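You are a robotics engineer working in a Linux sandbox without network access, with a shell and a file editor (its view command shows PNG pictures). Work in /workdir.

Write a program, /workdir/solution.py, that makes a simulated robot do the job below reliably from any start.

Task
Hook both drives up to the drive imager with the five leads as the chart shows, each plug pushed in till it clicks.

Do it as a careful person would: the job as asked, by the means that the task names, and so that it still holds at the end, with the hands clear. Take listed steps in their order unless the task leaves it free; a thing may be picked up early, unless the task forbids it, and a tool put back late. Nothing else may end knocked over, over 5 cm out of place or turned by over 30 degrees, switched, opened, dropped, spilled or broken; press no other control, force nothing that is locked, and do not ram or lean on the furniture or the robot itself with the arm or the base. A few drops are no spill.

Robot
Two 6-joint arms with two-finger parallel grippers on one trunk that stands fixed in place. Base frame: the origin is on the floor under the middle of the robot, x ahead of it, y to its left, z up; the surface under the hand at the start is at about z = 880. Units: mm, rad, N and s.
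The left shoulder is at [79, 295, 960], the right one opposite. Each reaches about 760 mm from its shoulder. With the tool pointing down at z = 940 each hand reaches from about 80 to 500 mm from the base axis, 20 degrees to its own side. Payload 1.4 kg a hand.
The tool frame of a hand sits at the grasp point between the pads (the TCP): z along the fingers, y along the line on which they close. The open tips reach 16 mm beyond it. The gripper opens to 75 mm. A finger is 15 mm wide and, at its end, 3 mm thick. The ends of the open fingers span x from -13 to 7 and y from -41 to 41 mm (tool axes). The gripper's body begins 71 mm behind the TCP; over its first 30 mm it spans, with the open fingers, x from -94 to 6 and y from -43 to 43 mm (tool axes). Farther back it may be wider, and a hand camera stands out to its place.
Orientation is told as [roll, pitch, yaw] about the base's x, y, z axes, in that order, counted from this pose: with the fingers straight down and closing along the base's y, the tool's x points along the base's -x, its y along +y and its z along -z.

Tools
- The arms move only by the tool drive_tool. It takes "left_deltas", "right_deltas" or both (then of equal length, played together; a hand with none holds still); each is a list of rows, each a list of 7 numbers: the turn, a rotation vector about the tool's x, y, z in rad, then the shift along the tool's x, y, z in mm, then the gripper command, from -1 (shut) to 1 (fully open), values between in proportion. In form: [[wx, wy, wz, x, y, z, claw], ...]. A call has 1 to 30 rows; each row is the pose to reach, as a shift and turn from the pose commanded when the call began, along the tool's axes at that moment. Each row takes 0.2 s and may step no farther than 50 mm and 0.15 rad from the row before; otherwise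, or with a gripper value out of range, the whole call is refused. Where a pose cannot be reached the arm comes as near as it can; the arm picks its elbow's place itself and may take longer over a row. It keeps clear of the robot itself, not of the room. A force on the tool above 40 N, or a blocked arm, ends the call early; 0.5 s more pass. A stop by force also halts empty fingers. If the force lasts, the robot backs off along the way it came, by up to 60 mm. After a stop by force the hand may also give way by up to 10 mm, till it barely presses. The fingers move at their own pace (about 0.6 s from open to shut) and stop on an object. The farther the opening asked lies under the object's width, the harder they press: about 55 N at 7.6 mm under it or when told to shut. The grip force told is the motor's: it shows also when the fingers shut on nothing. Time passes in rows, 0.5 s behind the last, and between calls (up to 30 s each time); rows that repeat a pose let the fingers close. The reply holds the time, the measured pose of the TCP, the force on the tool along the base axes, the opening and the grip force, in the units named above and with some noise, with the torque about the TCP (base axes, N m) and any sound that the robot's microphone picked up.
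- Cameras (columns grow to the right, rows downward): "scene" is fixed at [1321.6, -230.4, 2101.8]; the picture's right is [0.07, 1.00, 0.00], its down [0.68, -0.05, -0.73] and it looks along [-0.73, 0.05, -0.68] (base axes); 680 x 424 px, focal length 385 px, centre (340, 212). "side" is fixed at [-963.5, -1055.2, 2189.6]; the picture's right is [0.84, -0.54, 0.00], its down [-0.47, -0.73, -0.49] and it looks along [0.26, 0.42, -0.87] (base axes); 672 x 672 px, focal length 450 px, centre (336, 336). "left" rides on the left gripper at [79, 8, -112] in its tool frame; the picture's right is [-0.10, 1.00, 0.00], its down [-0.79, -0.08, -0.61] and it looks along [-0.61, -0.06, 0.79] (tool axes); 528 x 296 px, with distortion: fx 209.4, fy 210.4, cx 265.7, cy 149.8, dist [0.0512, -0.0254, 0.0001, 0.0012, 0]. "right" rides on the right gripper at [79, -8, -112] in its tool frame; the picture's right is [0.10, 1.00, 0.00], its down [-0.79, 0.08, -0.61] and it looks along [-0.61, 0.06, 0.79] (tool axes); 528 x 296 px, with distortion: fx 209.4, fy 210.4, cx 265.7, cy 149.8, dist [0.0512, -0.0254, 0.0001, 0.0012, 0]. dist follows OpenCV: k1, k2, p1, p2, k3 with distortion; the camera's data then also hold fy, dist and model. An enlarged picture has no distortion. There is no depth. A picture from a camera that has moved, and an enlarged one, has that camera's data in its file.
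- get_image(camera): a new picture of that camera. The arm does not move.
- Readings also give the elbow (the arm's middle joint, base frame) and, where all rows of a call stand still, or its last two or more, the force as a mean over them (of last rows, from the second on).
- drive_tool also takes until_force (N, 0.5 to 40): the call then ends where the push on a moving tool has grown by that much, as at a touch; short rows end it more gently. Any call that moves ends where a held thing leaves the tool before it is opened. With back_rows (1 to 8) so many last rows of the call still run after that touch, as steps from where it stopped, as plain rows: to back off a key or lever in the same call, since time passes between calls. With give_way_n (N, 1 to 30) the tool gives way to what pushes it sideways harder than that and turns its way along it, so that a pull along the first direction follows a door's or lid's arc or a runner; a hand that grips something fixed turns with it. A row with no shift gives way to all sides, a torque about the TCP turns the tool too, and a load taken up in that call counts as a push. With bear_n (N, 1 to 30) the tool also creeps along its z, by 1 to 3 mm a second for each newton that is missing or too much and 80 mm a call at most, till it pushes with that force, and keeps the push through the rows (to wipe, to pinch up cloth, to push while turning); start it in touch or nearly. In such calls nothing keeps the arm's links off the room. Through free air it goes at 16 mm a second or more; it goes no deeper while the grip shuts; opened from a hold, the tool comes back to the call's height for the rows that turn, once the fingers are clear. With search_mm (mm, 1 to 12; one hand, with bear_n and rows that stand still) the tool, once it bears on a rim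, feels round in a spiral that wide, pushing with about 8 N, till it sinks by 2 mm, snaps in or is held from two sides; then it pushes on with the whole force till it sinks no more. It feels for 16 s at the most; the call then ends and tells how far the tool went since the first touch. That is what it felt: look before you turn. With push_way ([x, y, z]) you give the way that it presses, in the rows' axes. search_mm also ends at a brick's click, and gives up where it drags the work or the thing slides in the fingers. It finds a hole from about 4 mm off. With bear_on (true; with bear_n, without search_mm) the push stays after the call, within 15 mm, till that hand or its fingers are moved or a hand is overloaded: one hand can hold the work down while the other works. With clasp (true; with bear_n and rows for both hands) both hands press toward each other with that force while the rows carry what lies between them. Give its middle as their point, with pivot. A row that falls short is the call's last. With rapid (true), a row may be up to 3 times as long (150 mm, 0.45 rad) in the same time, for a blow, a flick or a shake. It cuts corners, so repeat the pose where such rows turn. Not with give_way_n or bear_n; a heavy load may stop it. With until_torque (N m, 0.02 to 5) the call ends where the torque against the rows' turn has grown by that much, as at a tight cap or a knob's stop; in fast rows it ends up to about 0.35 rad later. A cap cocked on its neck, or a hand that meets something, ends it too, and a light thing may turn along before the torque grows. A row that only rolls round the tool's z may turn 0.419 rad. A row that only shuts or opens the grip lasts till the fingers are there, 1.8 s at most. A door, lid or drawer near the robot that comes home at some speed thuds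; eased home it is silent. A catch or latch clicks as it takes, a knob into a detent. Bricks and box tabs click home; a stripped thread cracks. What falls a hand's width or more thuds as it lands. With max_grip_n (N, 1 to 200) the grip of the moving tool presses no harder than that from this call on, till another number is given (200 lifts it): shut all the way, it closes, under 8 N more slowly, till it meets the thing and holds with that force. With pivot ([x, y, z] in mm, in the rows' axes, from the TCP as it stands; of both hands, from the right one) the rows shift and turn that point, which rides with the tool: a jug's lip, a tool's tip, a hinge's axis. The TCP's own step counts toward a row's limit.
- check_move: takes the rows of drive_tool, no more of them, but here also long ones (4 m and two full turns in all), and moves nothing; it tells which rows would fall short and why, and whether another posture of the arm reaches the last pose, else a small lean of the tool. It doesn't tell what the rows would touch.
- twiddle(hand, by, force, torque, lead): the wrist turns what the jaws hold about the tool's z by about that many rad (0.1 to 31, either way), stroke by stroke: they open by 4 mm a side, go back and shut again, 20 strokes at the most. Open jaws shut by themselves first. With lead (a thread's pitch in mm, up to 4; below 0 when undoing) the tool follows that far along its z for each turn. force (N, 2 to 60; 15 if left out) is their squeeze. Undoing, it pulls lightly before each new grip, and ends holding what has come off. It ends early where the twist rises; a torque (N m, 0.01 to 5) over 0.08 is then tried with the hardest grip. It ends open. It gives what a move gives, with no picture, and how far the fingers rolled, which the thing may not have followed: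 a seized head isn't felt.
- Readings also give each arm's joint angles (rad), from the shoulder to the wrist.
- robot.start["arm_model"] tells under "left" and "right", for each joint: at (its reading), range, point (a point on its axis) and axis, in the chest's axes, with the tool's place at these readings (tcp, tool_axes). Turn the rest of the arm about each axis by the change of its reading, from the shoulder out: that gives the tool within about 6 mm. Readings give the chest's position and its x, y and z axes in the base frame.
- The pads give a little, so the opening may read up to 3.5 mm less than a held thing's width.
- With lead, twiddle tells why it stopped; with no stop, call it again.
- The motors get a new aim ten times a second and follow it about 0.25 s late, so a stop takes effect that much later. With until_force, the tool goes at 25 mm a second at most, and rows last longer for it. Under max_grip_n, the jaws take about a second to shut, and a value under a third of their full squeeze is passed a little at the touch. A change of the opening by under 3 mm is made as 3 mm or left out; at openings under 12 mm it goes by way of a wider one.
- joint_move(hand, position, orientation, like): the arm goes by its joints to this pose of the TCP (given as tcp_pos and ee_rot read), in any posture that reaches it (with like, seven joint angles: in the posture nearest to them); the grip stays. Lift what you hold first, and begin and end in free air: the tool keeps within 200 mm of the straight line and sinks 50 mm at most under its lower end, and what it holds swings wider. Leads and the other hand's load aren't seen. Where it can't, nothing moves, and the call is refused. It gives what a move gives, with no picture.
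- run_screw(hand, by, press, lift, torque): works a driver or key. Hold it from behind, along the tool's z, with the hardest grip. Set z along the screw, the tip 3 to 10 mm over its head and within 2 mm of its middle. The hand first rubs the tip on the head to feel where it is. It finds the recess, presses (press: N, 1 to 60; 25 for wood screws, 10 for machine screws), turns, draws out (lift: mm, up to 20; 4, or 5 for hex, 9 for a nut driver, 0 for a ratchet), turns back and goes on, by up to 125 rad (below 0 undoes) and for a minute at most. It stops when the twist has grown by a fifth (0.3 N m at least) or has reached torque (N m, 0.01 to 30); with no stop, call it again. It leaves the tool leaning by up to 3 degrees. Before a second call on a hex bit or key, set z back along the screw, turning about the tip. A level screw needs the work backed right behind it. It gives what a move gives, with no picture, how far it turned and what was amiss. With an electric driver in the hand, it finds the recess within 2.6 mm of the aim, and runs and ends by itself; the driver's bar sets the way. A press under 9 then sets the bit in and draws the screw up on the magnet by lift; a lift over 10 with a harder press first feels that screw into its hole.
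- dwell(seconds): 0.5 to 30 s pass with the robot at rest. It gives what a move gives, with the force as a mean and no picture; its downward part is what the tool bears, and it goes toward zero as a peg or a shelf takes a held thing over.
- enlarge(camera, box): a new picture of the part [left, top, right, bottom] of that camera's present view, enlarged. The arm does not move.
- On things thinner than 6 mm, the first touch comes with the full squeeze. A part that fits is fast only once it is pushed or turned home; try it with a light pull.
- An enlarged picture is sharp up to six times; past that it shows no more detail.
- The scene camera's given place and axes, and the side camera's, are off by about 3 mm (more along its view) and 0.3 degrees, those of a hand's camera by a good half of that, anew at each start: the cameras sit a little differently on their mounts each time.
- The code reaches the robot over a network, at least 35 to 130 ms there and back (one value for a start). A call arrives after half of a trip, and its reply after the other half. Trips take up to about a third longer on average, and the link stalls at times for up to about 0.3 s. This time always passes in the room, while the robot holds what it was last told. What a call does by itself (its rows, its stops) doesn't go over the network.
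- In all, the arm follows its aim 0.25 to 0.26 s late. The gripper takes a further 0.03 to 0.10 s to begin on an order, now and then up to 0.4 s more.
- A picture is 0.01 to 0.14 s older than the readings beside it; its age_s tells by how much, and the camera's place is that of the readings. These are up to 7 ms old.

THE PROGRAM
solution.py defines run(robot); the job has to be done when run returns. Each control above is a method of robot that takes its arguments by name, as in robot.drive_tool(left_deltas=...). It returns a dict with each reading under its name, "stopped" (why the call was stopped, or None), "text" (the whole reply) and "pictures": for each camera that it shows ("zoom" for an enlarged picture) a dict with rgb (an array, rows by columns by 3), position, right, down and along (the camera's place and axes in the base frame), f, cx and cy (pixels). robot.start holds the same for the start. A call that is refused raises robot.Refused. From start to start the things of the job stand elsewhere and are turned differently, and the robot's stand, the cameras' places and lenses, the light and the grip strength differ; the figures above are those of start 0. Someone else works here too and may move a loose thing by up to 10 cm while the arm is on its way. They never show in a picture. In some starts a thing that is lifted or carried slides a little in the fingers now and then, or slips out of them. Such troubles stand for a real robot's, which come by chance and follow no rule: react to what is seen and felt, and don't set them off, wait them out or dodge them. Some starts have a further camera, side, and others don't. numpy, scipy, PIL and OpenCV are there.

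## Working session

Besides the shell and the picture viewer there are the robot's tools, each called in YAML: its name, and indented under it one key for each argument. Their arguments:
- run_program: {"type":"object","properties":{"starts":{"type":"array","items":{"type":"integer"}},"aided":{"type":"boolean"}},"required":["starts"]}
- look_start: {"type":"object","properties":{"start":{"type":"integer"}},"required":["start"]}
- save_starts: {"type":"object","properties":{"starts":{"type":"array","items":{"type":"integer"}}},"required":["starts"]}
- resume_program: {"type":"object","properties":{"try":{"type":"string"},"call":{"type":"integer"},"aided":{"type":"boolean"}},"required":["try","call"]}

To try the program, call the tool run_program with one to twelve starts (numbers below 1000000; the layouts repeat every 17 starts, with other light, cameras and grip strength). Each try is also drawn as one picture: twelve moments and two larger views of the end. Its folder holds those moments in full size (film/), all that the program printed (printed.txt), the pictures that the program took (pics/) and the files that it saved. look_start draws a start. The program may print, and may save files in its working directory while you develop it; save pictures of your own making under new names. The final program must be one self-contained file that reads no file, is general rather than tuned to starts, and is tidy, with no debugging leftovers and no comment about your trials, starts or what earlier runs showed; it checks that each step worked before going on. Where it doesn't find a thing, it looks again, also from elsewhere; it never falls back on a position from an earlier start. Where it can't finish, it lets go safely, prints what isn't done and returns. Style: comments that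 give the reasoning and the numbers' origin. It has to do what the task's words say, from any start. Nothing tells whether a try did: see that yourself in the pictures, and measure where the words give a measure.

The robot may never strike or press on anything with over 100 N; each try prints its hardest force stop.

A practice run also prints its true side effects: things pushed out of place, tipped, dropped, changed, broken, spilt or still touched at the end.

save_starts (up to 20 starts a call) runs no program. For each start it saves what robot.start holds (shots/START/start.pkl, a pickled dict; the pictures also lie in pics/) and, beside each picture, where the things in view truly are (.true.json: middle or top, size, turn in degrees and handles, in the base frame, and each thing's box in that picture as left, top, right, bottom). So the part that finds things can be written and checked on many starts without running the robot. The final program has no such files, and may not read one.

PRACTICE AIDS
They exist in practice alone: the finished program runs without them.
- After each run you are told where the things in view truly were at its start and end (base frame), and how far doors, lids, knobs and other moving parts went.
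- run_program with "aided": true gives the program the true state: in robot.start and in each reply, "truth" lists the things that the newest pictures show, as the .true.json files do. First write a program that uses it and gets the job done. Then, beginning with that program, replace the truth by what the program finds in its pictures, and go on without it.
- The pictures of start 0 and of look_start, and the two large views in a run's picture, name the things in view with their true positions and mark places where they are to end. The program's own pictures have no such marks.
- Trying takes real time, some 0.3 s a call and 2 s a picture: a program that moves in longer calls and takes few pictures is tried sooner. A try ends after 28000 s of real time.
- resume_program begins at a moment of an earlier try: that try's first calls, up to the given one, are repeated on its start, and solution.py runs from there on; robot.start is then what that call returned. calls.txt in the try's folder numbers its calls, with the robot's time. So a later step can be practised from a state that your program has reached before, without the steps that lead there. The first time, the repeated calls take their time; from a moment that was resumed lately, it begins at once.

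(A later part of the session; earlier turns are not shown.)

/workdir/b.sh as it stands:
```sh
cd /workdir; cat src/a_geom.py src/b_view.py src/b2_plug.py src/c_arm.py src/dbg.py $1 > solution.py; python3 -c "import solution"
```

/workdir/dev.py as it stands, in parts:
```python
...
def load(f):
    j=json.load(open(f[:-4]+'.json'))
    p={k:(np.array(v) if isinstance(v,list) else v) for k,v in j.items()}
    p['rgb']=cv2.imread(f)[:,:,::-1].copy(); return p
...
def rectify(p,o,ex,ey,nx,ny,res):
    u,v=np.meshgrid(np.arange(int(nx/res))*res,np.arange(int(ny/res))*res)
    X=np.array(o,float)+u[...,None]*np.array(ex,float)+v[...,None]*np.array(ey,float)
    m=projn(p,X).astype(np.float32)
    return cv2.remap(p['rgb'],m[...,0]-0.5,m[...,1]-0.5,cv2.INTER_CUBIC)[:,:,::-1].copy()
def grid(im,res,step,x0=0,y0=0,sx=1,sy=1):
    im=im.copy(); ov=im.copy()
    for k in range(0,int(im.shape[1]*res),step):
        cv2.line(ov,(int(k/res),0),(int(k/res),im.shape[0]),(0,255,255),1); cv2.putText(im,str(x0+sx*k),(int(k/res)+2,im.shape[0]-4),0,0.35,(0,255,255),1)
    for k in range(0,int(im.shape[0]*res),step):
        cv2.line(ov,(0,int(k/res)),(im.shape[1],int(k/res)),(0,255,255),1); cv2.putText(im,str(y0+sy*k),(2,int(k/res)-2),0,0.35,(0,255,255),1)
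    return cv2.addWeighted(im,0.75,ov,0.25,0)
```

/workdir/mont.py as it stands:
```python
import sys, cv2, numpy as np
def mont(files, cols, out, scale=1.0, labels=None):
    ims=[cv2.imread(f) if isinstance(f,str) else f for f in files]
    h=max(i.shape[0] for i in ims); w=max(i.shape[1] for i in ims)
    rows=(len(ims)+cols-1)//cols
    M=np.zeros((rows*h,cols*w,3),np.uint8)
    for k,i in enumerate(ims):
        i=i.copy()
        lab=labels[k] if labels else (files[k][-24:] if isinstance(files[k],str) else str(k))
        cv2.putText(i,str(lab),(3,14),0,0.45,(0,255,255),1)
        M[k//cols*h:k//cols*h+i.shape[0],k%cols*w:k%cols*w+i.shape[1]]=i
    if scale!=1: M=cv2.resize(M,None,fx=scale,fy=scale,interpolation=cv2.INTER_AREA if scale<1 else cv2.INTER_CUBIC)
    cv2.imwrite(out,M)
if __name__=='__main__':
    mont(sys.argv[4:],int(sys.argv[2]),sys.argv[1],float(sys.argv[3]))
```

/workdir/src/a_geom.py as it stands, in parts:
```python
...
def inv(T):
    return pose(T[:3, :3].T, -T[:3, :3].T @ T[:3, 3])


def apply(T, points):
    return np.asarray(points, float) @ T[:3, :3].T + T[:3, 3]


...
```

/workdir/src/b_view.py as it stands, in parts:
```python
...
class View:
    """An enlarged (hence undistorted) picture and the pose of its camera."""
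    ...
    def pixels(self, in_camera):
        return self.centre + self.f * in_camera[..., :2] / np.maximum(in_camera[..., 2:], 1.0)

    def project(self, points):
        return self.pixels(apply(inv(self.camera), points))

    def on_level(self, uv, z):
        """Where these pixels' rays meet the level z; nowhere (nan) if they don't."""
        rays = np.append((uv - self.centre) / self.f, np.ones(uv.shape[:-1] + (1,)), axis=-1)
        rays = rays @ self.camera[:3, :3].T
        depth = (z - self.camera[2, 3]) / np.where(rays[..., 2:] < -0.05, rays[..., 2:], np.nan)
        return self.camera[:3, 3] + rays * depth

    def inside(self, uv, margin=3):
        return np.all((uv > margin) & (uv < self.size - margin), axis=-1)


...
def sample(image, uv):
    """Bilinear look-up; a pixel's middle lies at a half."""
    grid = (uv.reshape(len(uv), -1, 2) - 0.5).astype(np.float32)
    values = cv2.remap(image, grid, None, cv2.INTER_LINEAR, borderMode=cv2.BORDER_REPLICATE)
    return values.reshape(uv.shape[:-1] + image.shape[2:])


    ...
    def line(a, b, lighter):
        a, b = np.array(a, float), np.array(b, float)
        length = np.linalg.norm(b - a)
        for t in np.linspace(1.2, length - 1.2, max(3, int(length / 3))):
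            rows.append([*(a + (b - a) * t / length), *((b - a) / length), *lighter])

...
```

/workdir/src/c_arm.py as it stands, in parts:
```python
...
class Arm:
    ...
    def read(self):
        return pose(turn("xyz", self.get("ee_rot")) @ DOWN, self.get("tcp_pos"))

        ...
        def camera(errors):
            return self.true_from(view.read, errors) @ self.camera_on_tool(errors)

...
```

```bash
cd /workdir; cat > lib.py <<'EOF'
import glob
exec(''.join(open(f).read() for f in ('src/a_geom.py','src/b_view.py','src/b2_plug.py','src/c_arm.py','src/dbg.py')))
from mont import mont
def log(*a): print(*a)
def lv(f):
    d=pickle.load(open(f,'rb')); return View(d,d['camera'])
def plan_map(views,x0=-330,x1=330,y0=-620,y1=620,res=1.5,z=3):
    x,y=np.meshgrid(np.arange(x1,x0,-res),np.arange(y1,y0,-res),indexing='ij'); X=np.dstack([x,y,np.full(x.shape,z)])
    out=np.zeros(x.shape+(3,),np.float32); best=np.full(x.shape,-1e9)
    for v in views:
        P=apply(inv(v.camera),X); uv=v.pixels(P); ok=v.inside(uv,1)&(P[...,2]>20)
        ray=X-v.camera[:3,3]; q=-np.linalg.norm(ray,axis=2)/v.f*200-1000*(P[...,1]/P[...,2]>0.05); q[~ok]=-1e9
        m=q>best; out[m]=sample(v.rgb,uv)[m]; best[m]=q[m]
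    im=out[:,:,::-1].astype(np.uint8).copy()
    for xx in range(-300,301,100): cv2.line(im,(0,int((x1-xx)/res)),(12,int((x1-xx)/res)),(0,255,255)); cv2.putText(im,str(xx),(14,int((x1-xx)/res)+4),0,0.35,(0,255,255))
    for yy in range(-600,601,100): cv2.line(im,(int((y1-yy)/res),im.shape[0]-8),(int((y1-yy)/res),im.shape[0]),(0,255,255)); cv2.putText(im,str(yy),(int((y1-yy)/res)-10,im.shape[0]-10),0,0.35,(0,255,255))
    return im
EOF
cat > t1.py <<'EOF'
from lib import *
S=(0,3,8,9,10,5)
mont([plan_map([lv(f) for f in glob.glob(f'runs/013_start{s}/*[01].pkl')]) for s in S],2,'v/a.png',1,S)
mont([f'runs/013_start{s}/pics/'+f for s in (10,5) for f in sorted(x for x in __import__('os').listdir(f'runs/013_start{s}/pics') if x.endswith('zoom.png'))[:6]],3,'v/b.png')
EOF
python3 t1.py
```

```text
(no output)
```

View /workdir/v/a.png

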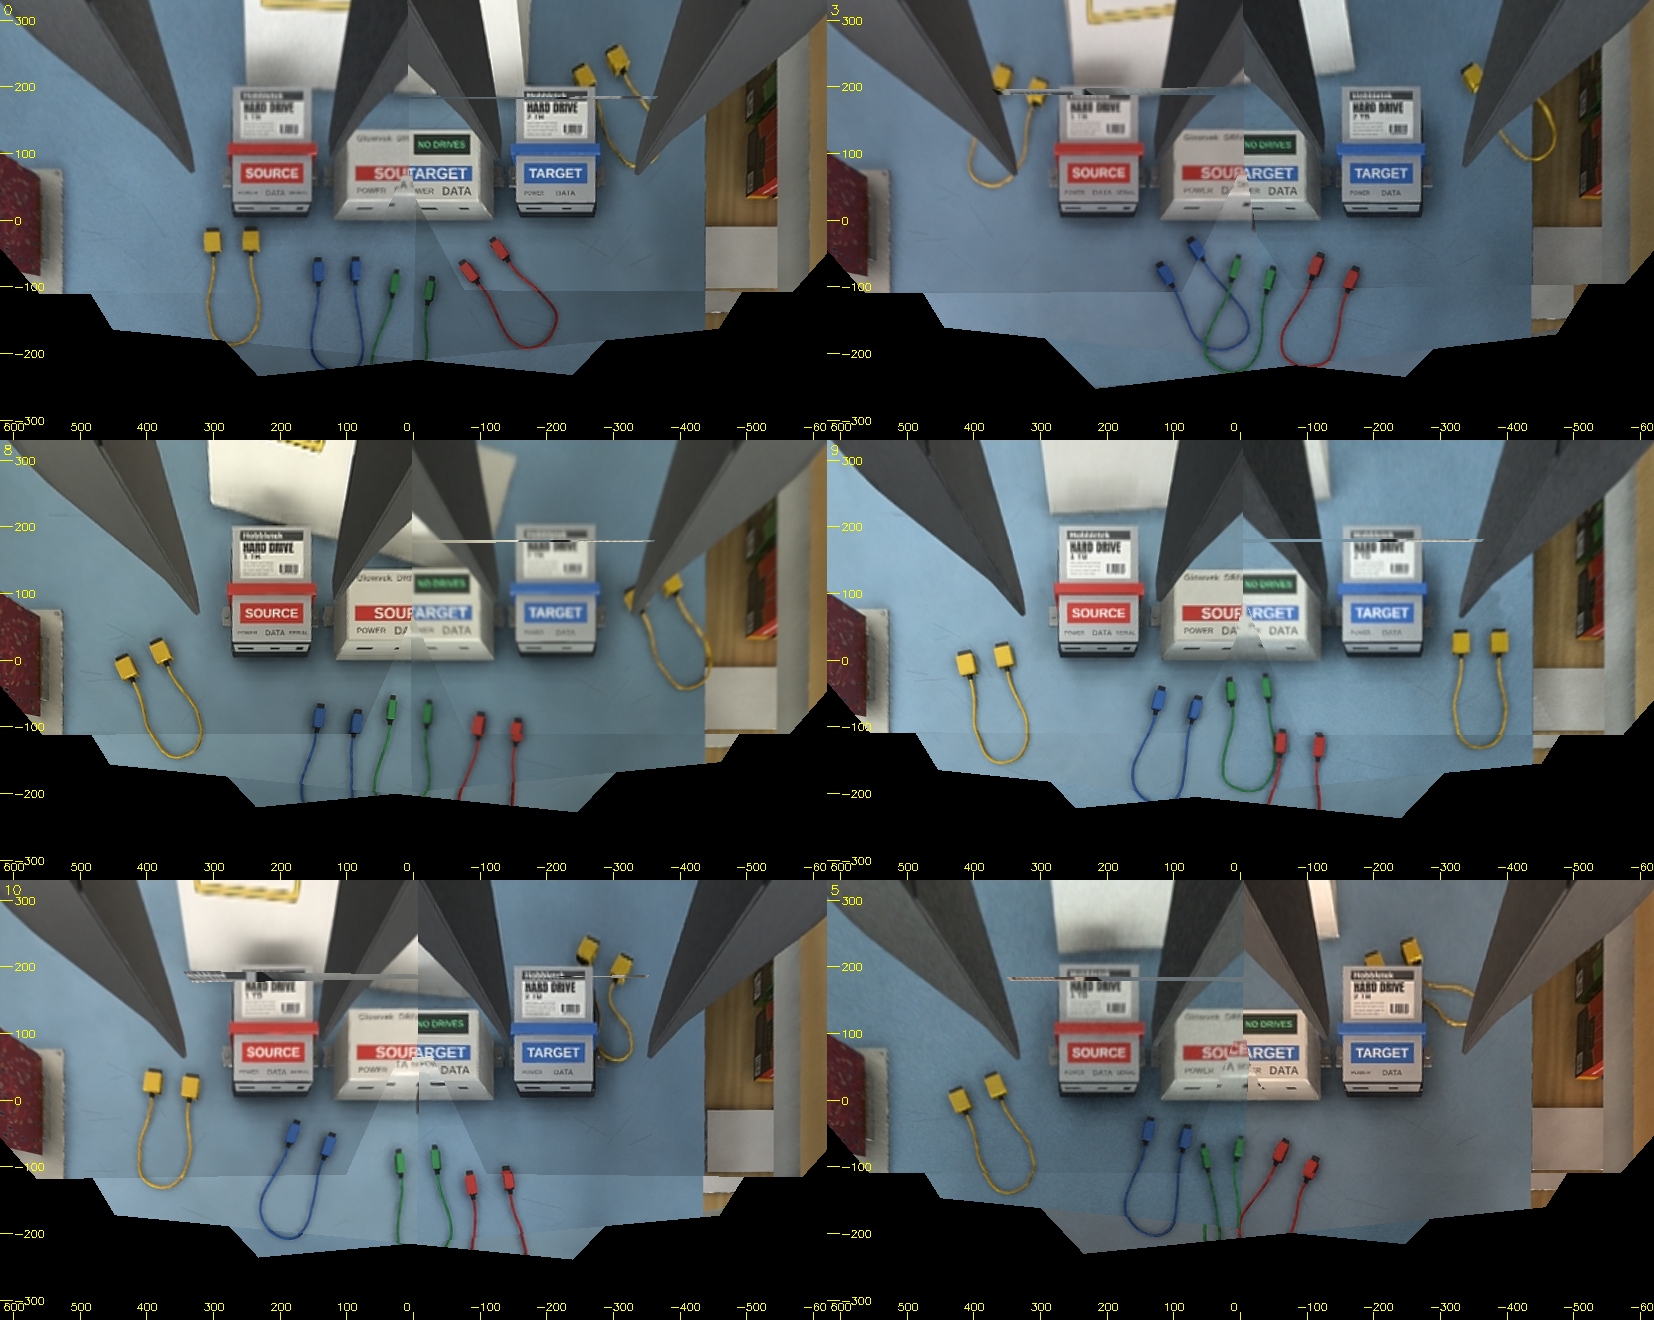

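View /workdir/v/b.png

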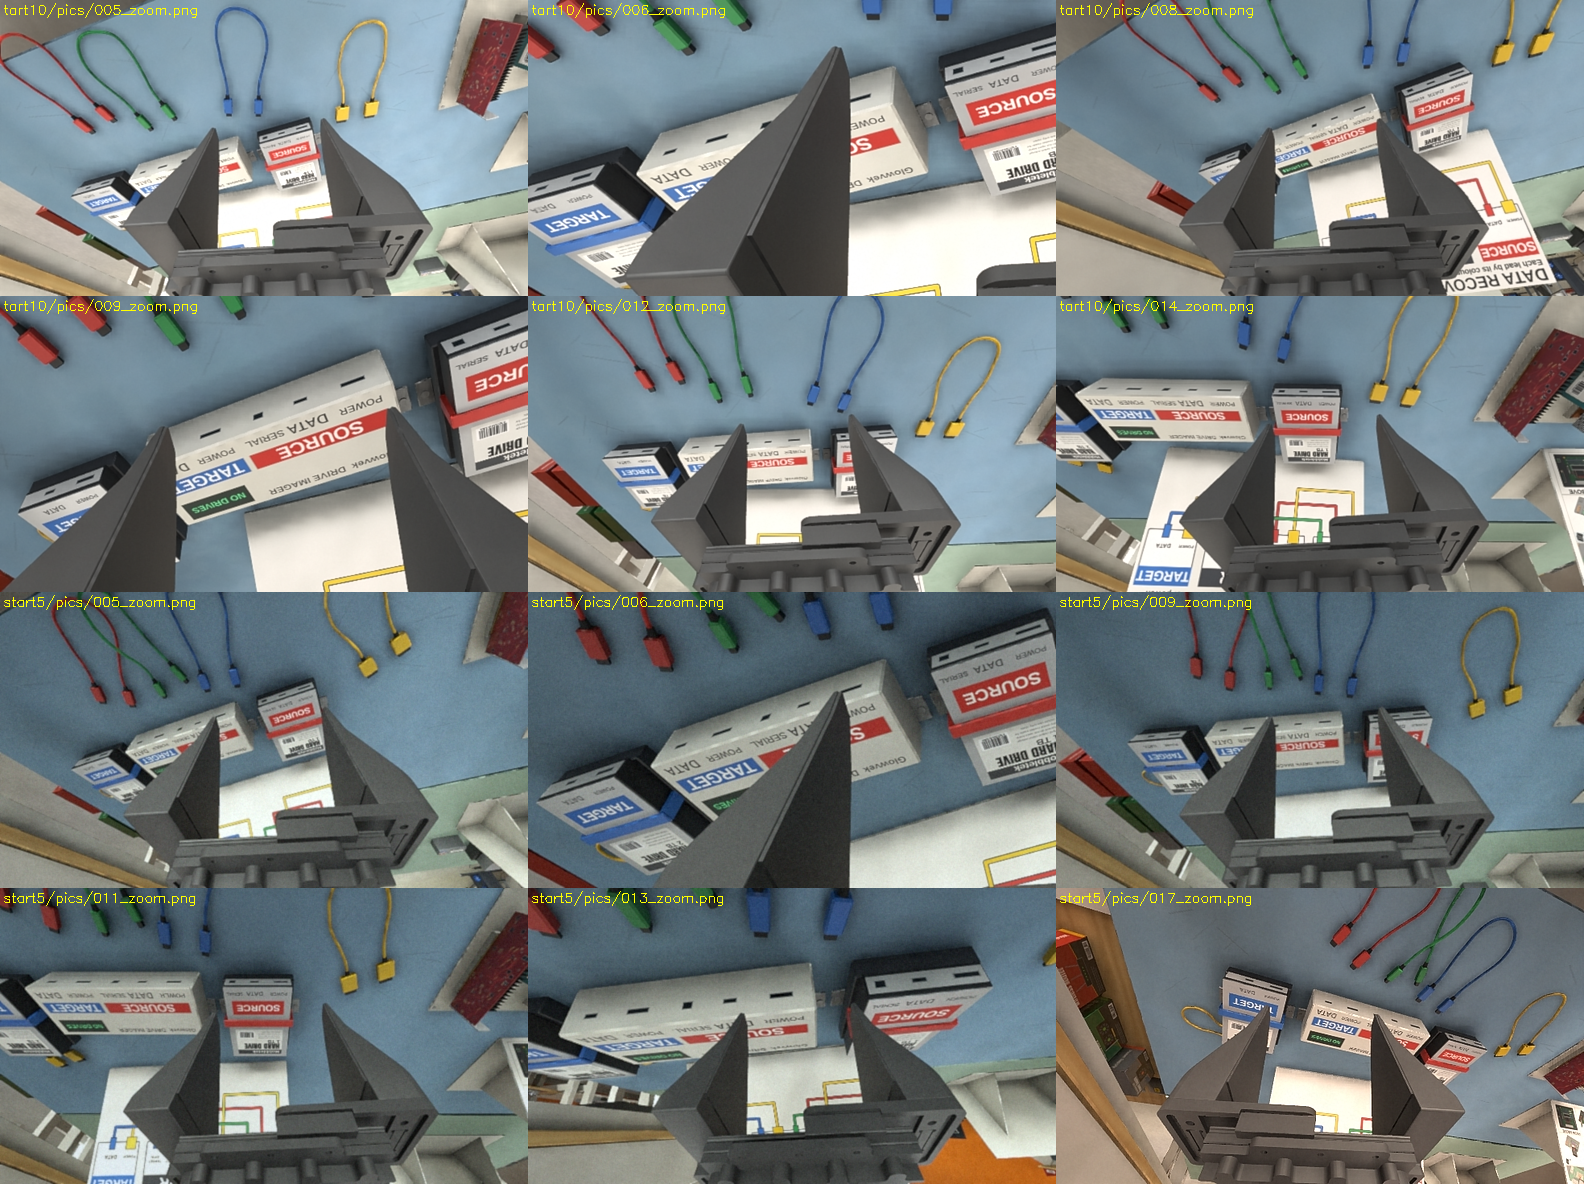

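```bash
cd /workdir; cat > t1.py <<'EOF'
from lib import *
def rect(v,o,ex,ey,nx,ny,res):
    u,w=np.meshgrid(np.arange(int(nx/res))*res,np.arange(int(ny/res))*res)
    X=np.array(o,float)+u[...,None]*np.array(ex,float)+w[...,None]*np.array(ey,float)
    return sample(v.rgb,v.project(X))[:,:,::-1].astype(np.uint8).copy()
from dev import grid
ims=[]
for s,f,y0 in ((0,'left2',280),(9,'right2',-90)):
    v=lv(f'runs/013_start{s}/{f}.pkl'); ims.append(grid(rect(v,(0,y0,60),(0,-1,0),(0,0,-1),200,65,0.25),0.25,10,y0,60,-1,-1))
for s,f,y0 in ((0,'left1',290),(9,'right1',-90)):
    v=lv(f'runs/013_start{s}/{f}.pkl'); ims.append(grid(rect(v,(155,y0,53),(0,-1,0),(-1,0,0),200,165,0.25),0.25,10,y0,155,-1,-1))
mont(ims[:2],2,'v/a1.png'); mont(ims[2:],2,'v/a2.png'); cv2.imwrite('v/a.png',np.vstack([cv2.imread('v/a1.png'),cv2.imread('v/a2.png')]))
for s in (10,9):
  for f in ('left0','right0'):
    v=lv(f'runs/013_start{s}/{f}.pkl'); print(v.on_level(np.array([[0,0],[264,0],[528,0.]]),0).round())
EOF
python3 t1.py; python3 - <<'EOF'
import sys; sys.path.insert(0,'/workdir')
import os; os.chdir('/workdir')
from dev import *
ims=[]
for s,O in ((2,(530,-85)),(0,(480,65))):
  for c in ('scene','side'):
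    p=load(f'shots/{s}/pics/000_{c}.png'); ims.append(grid(rectify(p,(O[0]+100,O[1]+600,740),(0,-1,0),(-1,0,0),1200,500,1.5),1.5,50,600,100,-1,-1))
mont(ims,2,'v/b.png')
EOF
```

```text
[[-240. -243.    0.]
 [-206.  108.    0.]
 [-173.  452.    0.]]
[[-173. -462.    0.]
 [-205. -119.   -0.]
 [-237.  237.    0.]]
[[-238. -243.    0.]
 [-202.  105.    0.]
 [-165.  458.    0.]]
[[-155. -455.    0.]
 [-189. -106.    0.]
 [-223.  251.    0.]]
```

View /workdir/v/a.png

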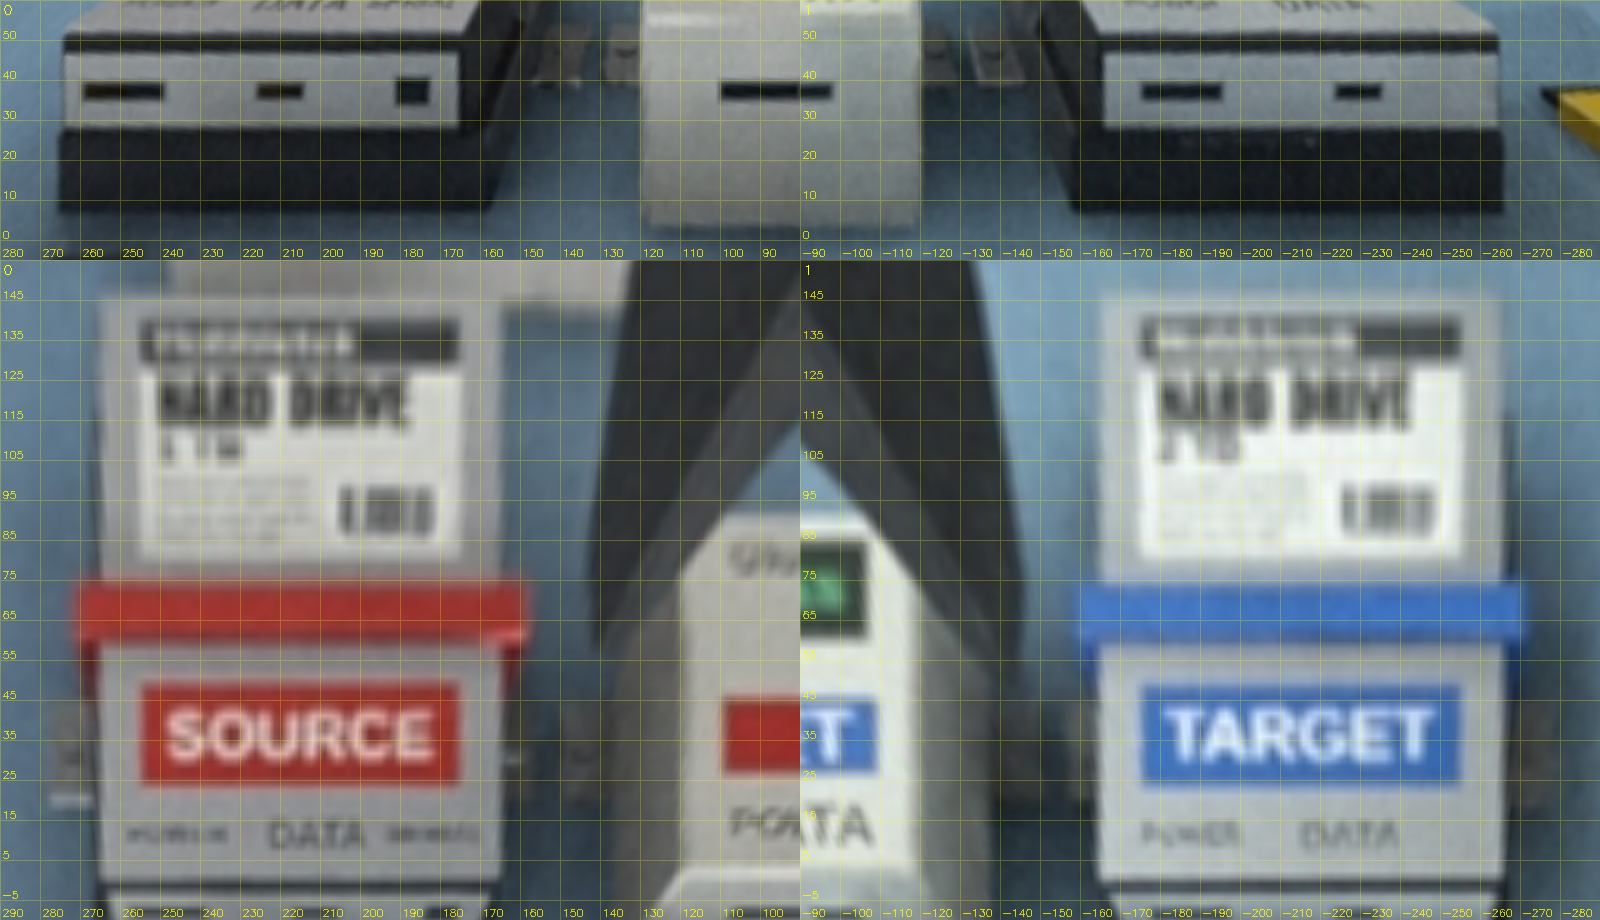

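View /workdir/v/b.png

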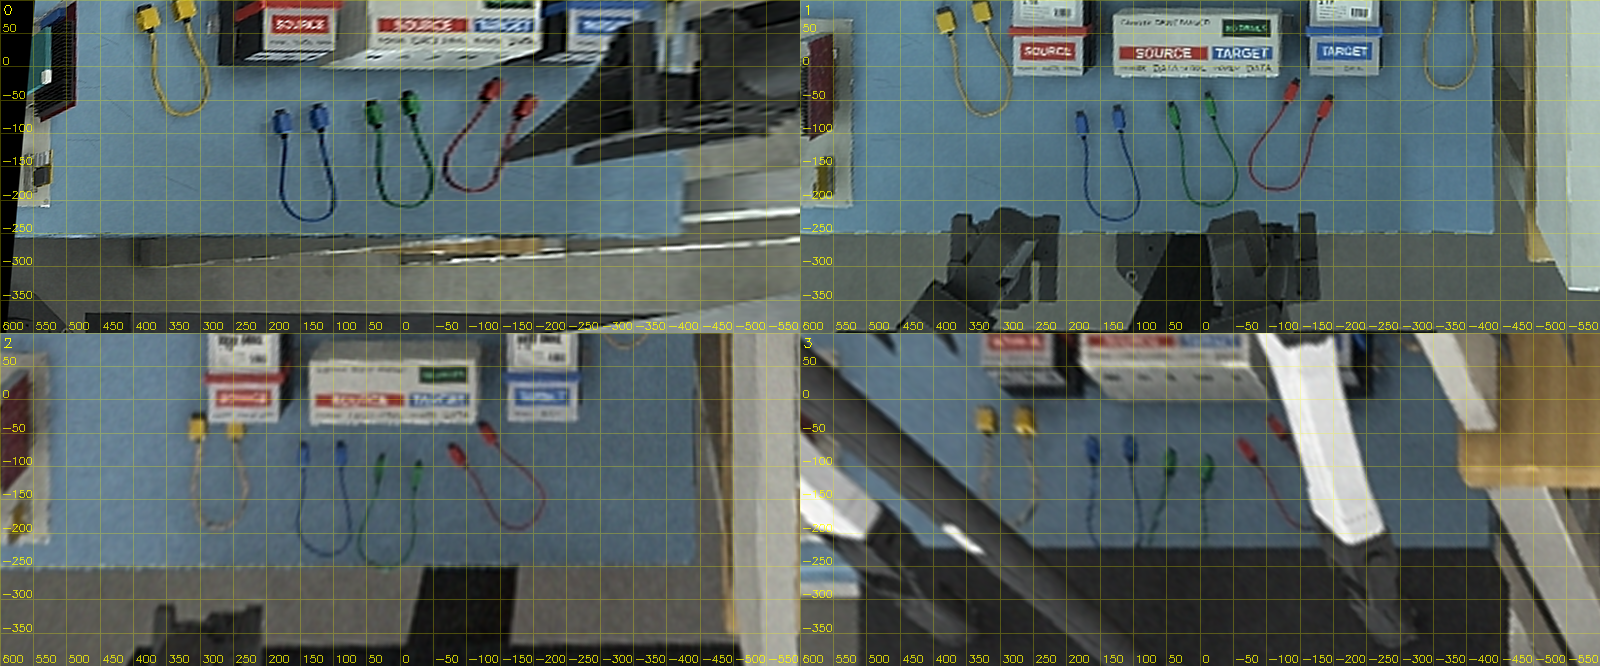

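```bash
cd /workdir && ls && cat b.sh && wc -l src/*.py && cat src/a_geom.py src/b_view.py
```

```text
b.sh
ba.py
ba0.pkl
ba1.pkl
ba2.py
cal.py
dev.py
lib.py
mont.py
pics
runs
sfm.pkl
sfm.py
shots
solution.py
src
start0
t1.py
t2.py
v
x1.py
x2.py
x_base.py
cd /workdir; cat src/a_geom.py src/b_view.py src/b2_plug.py src/c_arm.py src/dbg.py $1 > solution.py; python3 -c "import solution"
  104 src/a_geom.py
  161 src/b2_plug.py
  192 src/b_view.py
  155 src/c_arm.py
   39 src/dbg.py
  651 total
import cv2
import numpy as np
from scipy import ndimage
from scipy.spatial.transform import Rotation

# ---------------------------------------------------------------- poses (4 x 4, mm)


def pose(rot=np.eye(3), pos=(0, 0, 0)):
    T = np.eye(4)
    T[:3, :3], T[:3, 3] = rot, pos
    return T


def turn(axes, angles):
    return Rotation.from_euler(axes, angles).as_matrix()


def shift(x=0, y=0, z=0):
    return pose(pos=(x, y, z))


def twist(v):
    """The pose that a rotation vector and a shift (6 numbers) stand for."""
    return pose(Rotation.from_rotvec(v[:3]).as_matrix(), v[3:])


def untwist(T):
    return np.r_[Rotation.from_matrix(T[:3, :3]).as_rotvec(), T[:3, 3]]


def inv(T):
    return pose(T[:3, :3].T, -T[:3, :3].T @ T[:3, 3])


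def apply(T, points):
    return np.asarray(points, float) @ T[:3, :3].T + T[:3, 3]


def heading(T):
    return np.arctan2(T[1, 0], T[0, 0])


def wrap(angle):
    return (angle + np.pi) % (2 * np.pi) - np.pi


DOWN = np.diag([-1.0, 1.0, -1.0])  # the tool's axes with the fingers straight down


def tool_pose(pos, yaw, tilt):
    """Fingers closing level, leaning forward by tilt, the hand facing yaw."""
    return pose(turn("ZY", [yaw, -tilt]) @ DOWN, pos)


# ---------------------------------------------------------------- the arm's geometry

# Link lengths from the joint axes in robot.start["arm_model"].
SHOULDER_OUT, UPPER_ARM, FOREARM, WRIST_LINK = 20.0, 264.0, 252.3, 74.0
FOREARM_CRANK = 0.24                     # the elbow reads this with the arm straight
WRIST_IN_TOOL = np.array([-44.1, 0.0, -166.3])


def arm_root(sign):
    return np.array([60.0, 300.0 * sign, 960.0])


def arm_frames(sign, q):
    """The tool's pose, and a point and the direction of each joint's axis (base frame)."""
    swing = turn("z", -sign * q[0])
    points = [arm_root(sign), arm_root(sign) + swing[:, 0] * SHOULDER_OUT]
    angles = q[1], q[1] + q[2] - FOREARM_CRANK, q[1] + q[2] + q[3]
    for length, angle in zip((UPPER_ARM, FOREARM, WRIST_LINK), angles):
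        points.append(points[-1] + swing @ [length * np.sin(angle), 0, length * np.cos(angle)])
    pitched = swing @ turn("y", angles[2] - np.pi)
    rot = pitched @ turn("XZ", [sign * (q[4] - np.pi / 2), sign * q[5]]) @ DOWN
    axes = [(0, 0, -sign)] + [swing[:, 1]] * 3 + [sign * pitched[:, 0], -sign * rot[:, 2]]
    return pose(rot, points[-1] - rot @ WRIST_IN_TOOL), np.array(points + points[-1:]), np.array(axes)


def forward(sign, q):
    return arm_frames(sign, q)[0]


def inverse(sign, T):
    """The joint angles for a tool pose, and how far the arm is stretched for it (mm)."""
    wrist = apply(T, WRIST_IN_TOOL) - arm_root(sign)
    swing = np.arctan2(wrist[1], wrist[0])
    pitch, lean, roll = Rotation.from_matrix(turn("z", -swing) @ T[:3, :3] @ DOWN).as_euler("YXZ")
    out = np.hypot(*wrist[:2]) - SHOULDER_OUT + WRIST_LINK * np.sin(pitch)
    up = wrist[2] + WRIST_LINK * np.cos(pitch)
    stretch = np.hypot(out, up)
    bend = np.arccos(np.clip((stretch**2 - UPPER_ARM**2 - FOREARM**2) / (2 * UPPER_ARM * FOREARM), -1, 1))
    lift = np.arctan2(out, up) - np.arctan2(FOREARM * np.sin(bend), UPPER_ARM + FOREARM * np.cos(bend))
    elbow = bend + FOREARM_CRANK
    return np.array([-sign * swing, lift, elbow, np.pi + pitch - lift - elbow,
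                     np.pi / 2 + sign * lean, sign * roll]), stretch


def jacobian(sign, q, point):
    """Turn (rad) and shift (mm) of a point that rides on the tool, for each joint's turn."""
    _, points, axes = arm_frames(sign, q)
    return np.c_[axes, np.cross(axes, point - points)].T


# ---------------------------------------------------------------- pictures and edge fitting


class View:
    """An enlarged (hence undistorted) picture and the pose of its camera."""

    def __init__(self, picture, camera):
        self.rgb = picture["rgb"].astype(np.float32)
        self.f, self.centre = picture["f"], np.array([picture["cx"], picture["cy"]])
        self.size = np.array(self.rgb.shape[1::-1])
        self.camera = camera
        self.soft = cv2.GaussianBlur(self.rgb, (0, 0), 0.7)
        self.maps = colour_maps(self.soft)

    def pixels(self, in_camera):
        return self.centre + self.f * in_camera[..., :2] / np.maximum(in_camera[..., 2:], 1.0)

    def project(self, points):
        return self.pixels(apply(inv(self.camera), points))

    def on_level(self, uv, z):
        """Where these pixels' rays meet the level z; nowhere (nan) if they don't."""
        rays = np.append((uv - self.centre) / self.f, np.ones(uv.shape[:-1] + (1,)), axis=-1)
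        rays = rays @ self.camera[:3, :3].T
        depth = (z - self.camera[2, 3]) / np.where(rays[..., 2:] < -0.05, rays[..., 2:], np.nan)
        return self.camera[:3, 3] + rays * depth

    def inside(self, uv, margin=3):
        return np.all((uv > margin) & (uv < self.size - margin), axis=-1)


def camera_pose(picture):
    axes = np.array([picture["right"], picture["down"], picture["along"]]).T
    return pose(Rotation.from_matrix(axes).as_matrix(), picture["position"])


def sample(image, uv):
    """Bilinear look-up; a pixel's middle lies at a half."""
    grid = (uv.reshape(len(uv), -1, 2) - 0.5).astype(np.float32)
    values = cv2.remap(image, grid, None, cv2.INTER_LINEAR, borderMode=cv2.BORDER_REPLICATE)
    return values.reshape(uv.shape[:-1] + image.shape[2:])


def rises(image, uv, normal, reach, span=0.5):
    """The image's rise over twice span pixels, every half pixel along each point's normal."""
    steps = np.arange(-np.ceil(reach), np.ceil(reach) + 0.1, 0.5)[:, None]
    ahead, behind = (sample(image, uv[:, None] + normal[:, None] * (steps + d)) for d in (span, -span))
    return ahead - behind


def nearest_peaks(rise):
    """Where each row of rises peaks (pixels from its middle), the near peak preferred, and how high."""
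    steps = (np.arange(rise.shape[1]) - rise.shape[1] // 2) / 2
    k = np.clip((rise * np.exp(-0.5 * (steps / steps[-1]) ** 2)).argmax(1), 1, len(steps) - 2)
    a, b, c = (rise[np.arange(len(k)), k + i] for i in (-1, 0, 1))
    return steps[k] + 0.5 * np.clip(0.5 * (a - c) / np.minimum(a - 2 * b + c, -1e-6), -1, 1), b


def normal_flow(view, points, normal):
    """Pixels moved along the normal for a small twist of points given in the camera's frame."""
    depth = points[:, 2:]
    grad = view.f / depth * np.c_[normal, -(normal * points[:, :2]).sum(1) / depth[:, 0]]
    return np.c_[np.cross(points, grad), grad]


# ---------------------------------------------------------------- the devices

# The bench frame has its origin on the bench under the middle of the imager's front, x into
# the devices, y to the left, z up. The sizes below were measured by fitting edges in many
# hand-camera pictures at once.
SOCKET_Z, IMAGER_TOP, DRIVE_TOP, DRIVE_Y = 37.5, 55.9, 52.8, 215.0
HOLE = {"power": (20.4, 4.7), "data": (11.7, 4.2), "serial": (8.7, 7.2)}
SOCKETS = {
    "source power": DRIVE_Y + 34, "source data": DRIVE_Y - 5, "source serial": DRIVE_Y - 38,
    "imager source power": 90, "imager source data": 43, "imager source serial": 3,
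    "imager target power": -45, "imager target data": -92,
    "target power": -DRIVE_Y + 30, "target data": -DRIVE_Y - 14}
# The SOURCE and TARGET labels on top: colour, middle, depth and width.
LABELS = [("red", (34.4, 46.6, IMAGER_TOP), 19.0, 128.6), ("blue", (34.4, -67.3, IMAGER_TOP), 19.0, 87.2),
          ("red", (36.6, DRIVE_Y, DRIVE_TOP), 25.7, 80.0), ("blue", (36.6, -DRIVE_Y, DRIVE_TOP), 25.7, 80.0)]


def labels_in(view):
    """Where the row of labels lies in the view's frame: x, y, yaw, and how well it matches (to 1)."""
    cell, corner = 4.0, np.array([150.0, -700.0])
    x, y = np.meshgrid(corner[0] + cell * np.arange(200), corner[1] + cell * np.arange(350), indexing="ij")
    uv = view.project(np.dstack([x, y, np.full(x.shape, IMAGER_TOP)]))
    plans = {c: cv2.GaussianBlur(sample(view.maps[c], uv) * view.inside(uv), (0, 0), 1.2) for c in ("red", "blue")}
    best = (0, 0, 0, -np.inf)
    for yaw in np.arange(-0.5, 0.51, 0.025):
        score = np.zeros(x.shape)
        for colour, middle, depth, width in LABELS:
            for along in np.arange(-width / 2 + 6, width / 2, 12):
                for across, weight in ((0, 1), (-depth, -1)):
                    step = turn("z", yaw) @ np.add(middle, (across, along, 0)) / cell
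                    score += weight / 32 * np.roll(plans[colour], -np.round(step[:2]).astype(int), (0, 1))
        k = score.argmax()
        best = max(best, (x.flat[k], y.flat[k], yaw, score.flat[k]), key=lambda found: found[3])
    return best


def device_edges():
    """Points on the devices' sharp edges, the edges' directions and the way to the lighter side."""
    rows = []

    def line(a, b, lighter):
        a, b = np.array(a, float), np.array(b, float)
        length = np.linalg.norm(b - a)
        for t in np.linspace(1.2, length - 1.2, max(3, int(length / 3))):
            rows.append([*(a + (b - a) * t / length), *((b - a) / length), *lighter])

    def dark_patch(middle, u, v):
        middle, u, v = (np.array(w, float) for w in (middle, u, v))
        for along, across in ((u, v), (u, -v), (v, u), (v, -u)):
            line(middle + across - along, middle + across + along, across / np.linalg.norm(across))

    for name, y in SOCKETS.items():
        width, height = HOLE[name.split()[-1]]
        dark_patch((0, y, SOCKET_Z), (0, width / 2, 0), (0, 0, height / 2))
    for _, middle, depth, width in LABELS:
        dark_patch(middle, (depth / 2, 0, 0), (0, width / 2, 0))
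    dark_patch((70.3, -73.3, IMAGER_TOP), (12.7, 0, 0), (0, 35.3, 0))    # display
    line((0, -112, 3.8), (0, 112, 3.8), (0, 0, 1))                       # foot of the white case
    for y in (DRIVE_Y, -DRIVE_Y):
        for z, lighter in ((28.6, 1), (46.9, -1), (DRIVE_TOP, 1)):       # socket plate, lid
            line((0, y - 47, z), (0, y + 47, z), (0, 0, lighter))
    return np.split(np.array(rows), 3, axis=1)


EDGE_AT, EDGE_ALONG, EDGE_LIGHTER = device_edges()


def device_edges_in(view, camera, hidden, margin=3):
    """The device edges that a camera at this pose shows: points in its frame, pixels, normals."""
    to_camera = inv(camera)
    points = apply(to_camera, EDGE_AT)
    uv = view.pixels(points)
    along, lighter = (view.pixels(apply(to_camera, EDGE_AT + 0.1 * d)) - uv
                      for d in (EDGE_ALONG, EDGE_LIGHTER))
    normal = along[:, ::-1] * [1, -1] / (np.linalg.norm(along, axis=1, keepdims=True) + 1e-9)
    normal *= np.sign((normal * lighter).sum(1, keepdims=True))
    facing = np.where(EDGE_AT[:, 0] > 0, camera[2, 3] - EDGE_AT[:, 2], -camera[0, 3])
    keep = (points[:, 2] > 30) & view.inside(uv, margin) & (facing > 0.2 * np.linalg.norm(points, axis=1))
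    if margin > 0:
        keep &= sample(hidden, uv) < 0.5
    return points[keep], uv[keep], normal[keep]


def fit_devices(view, spread, hidden):
    """Refine view.camera on the devices' edges. spread is the covariance of its error (a twist in
    its own frame). Gives the camera's pose, what the edges tell of it (an information matrix) and
    the share of the edges that were found; None if too few are in view."""
    light = cv2.GaussianBlur(view.rgb.min(2), (0, 0), 0.8)
    light = np.sqrt(light) * 16   # evens out the contrast between the white case and the dark drives
    stiffness = np.linalg.inv(spread)
    points, uv, normal = device_edges_in(view, view.camera, hidden)
    if len(uv) < 25:
        return None
    # The expected error is mostly a shift of the picture, so that is searched first.
    flows = [normal_flow(view, points, np.tile(e, (len(uv), 1))) for e in np.eye(2)]
    span = 3 + 3 * np.sqrt(max(np.median(np.einsum("ni,ij,nj->n", J, spread, J)) for J in flows))
    step = max(1.0, span / 25)
    grad_v, grad_u = np.gradient(cv2.GaussianBlur(light, (0, 0), step))
    grad_u, grad_v = grad_u * (1 - hidden), grad_v * (1 - hidden)
    shifts = np.stack(np.meshgrid(*[np.arange(-span, span + 0.1, step)] * 2), -1).reshape(-1, 2)
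    roll_range = 2.5 * np.sqrt(spread[2, 2])
    best = (-np.inf,)
    for roll in np.linspace(-roll_range, roll_range, 1 + 2 * int(roll_range / 0.02)) if roll_range > 0.02 else [0]:
        rolled = view.pixels(points @ turn("z", roll).T)
        u, v = np.clip(rolled[:, None] + shifts, 0, view.size - 1).astype(int).transpose(2, 0, 1)
        rise = grad_u[v, u] * normal[:, :1] + grad_v[v, u] * normal[:, 1:]
        score = np.clip(rise * step, -10, 10).sum(0)
        if score.max() > best[0]:
            best = score.max(), rolled + shifts[score.argmax()] - uv
    J = np.vstack(flows)
    weight = 4.0 / len(J) / step**2
    error = -np.linalg.solve(weight * J.T @ J + stiffness, weight * J.T @ best[1].T.ravel())
    for reach in (4 * step + 2, 2 * step + 3, step + 3, 3, 2.5, 2.5):
        points, uv, normal = device_edges_in(view, view.camera @ twist(error), hidden)
        if len(uv) < 25:
            return None
        offset, slope = nearest_peaks(rises(light, uv, normal, reach + 0.5))
        J, change = -normal_flow(view, points, normal), np.zeros(6)
        for _ in range(4):
            miss = offset - J @ change
            weight = (slope > 5) / (1 + (miss / (reach / 5)) ** 2) ** 2 / (reach / 3) ** 2
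            told = J.T @ (J * weight[:, None])
            change = np.linalg.solve(told + stiffness, J.T @ (weight * offset) - stiffness @ error)
        error = untwist(twist(error) @ twist(change))
    return view.camera @ twist(error), told, np.mean((slope > 5) & (np.abs(miss) < 0.7))
```

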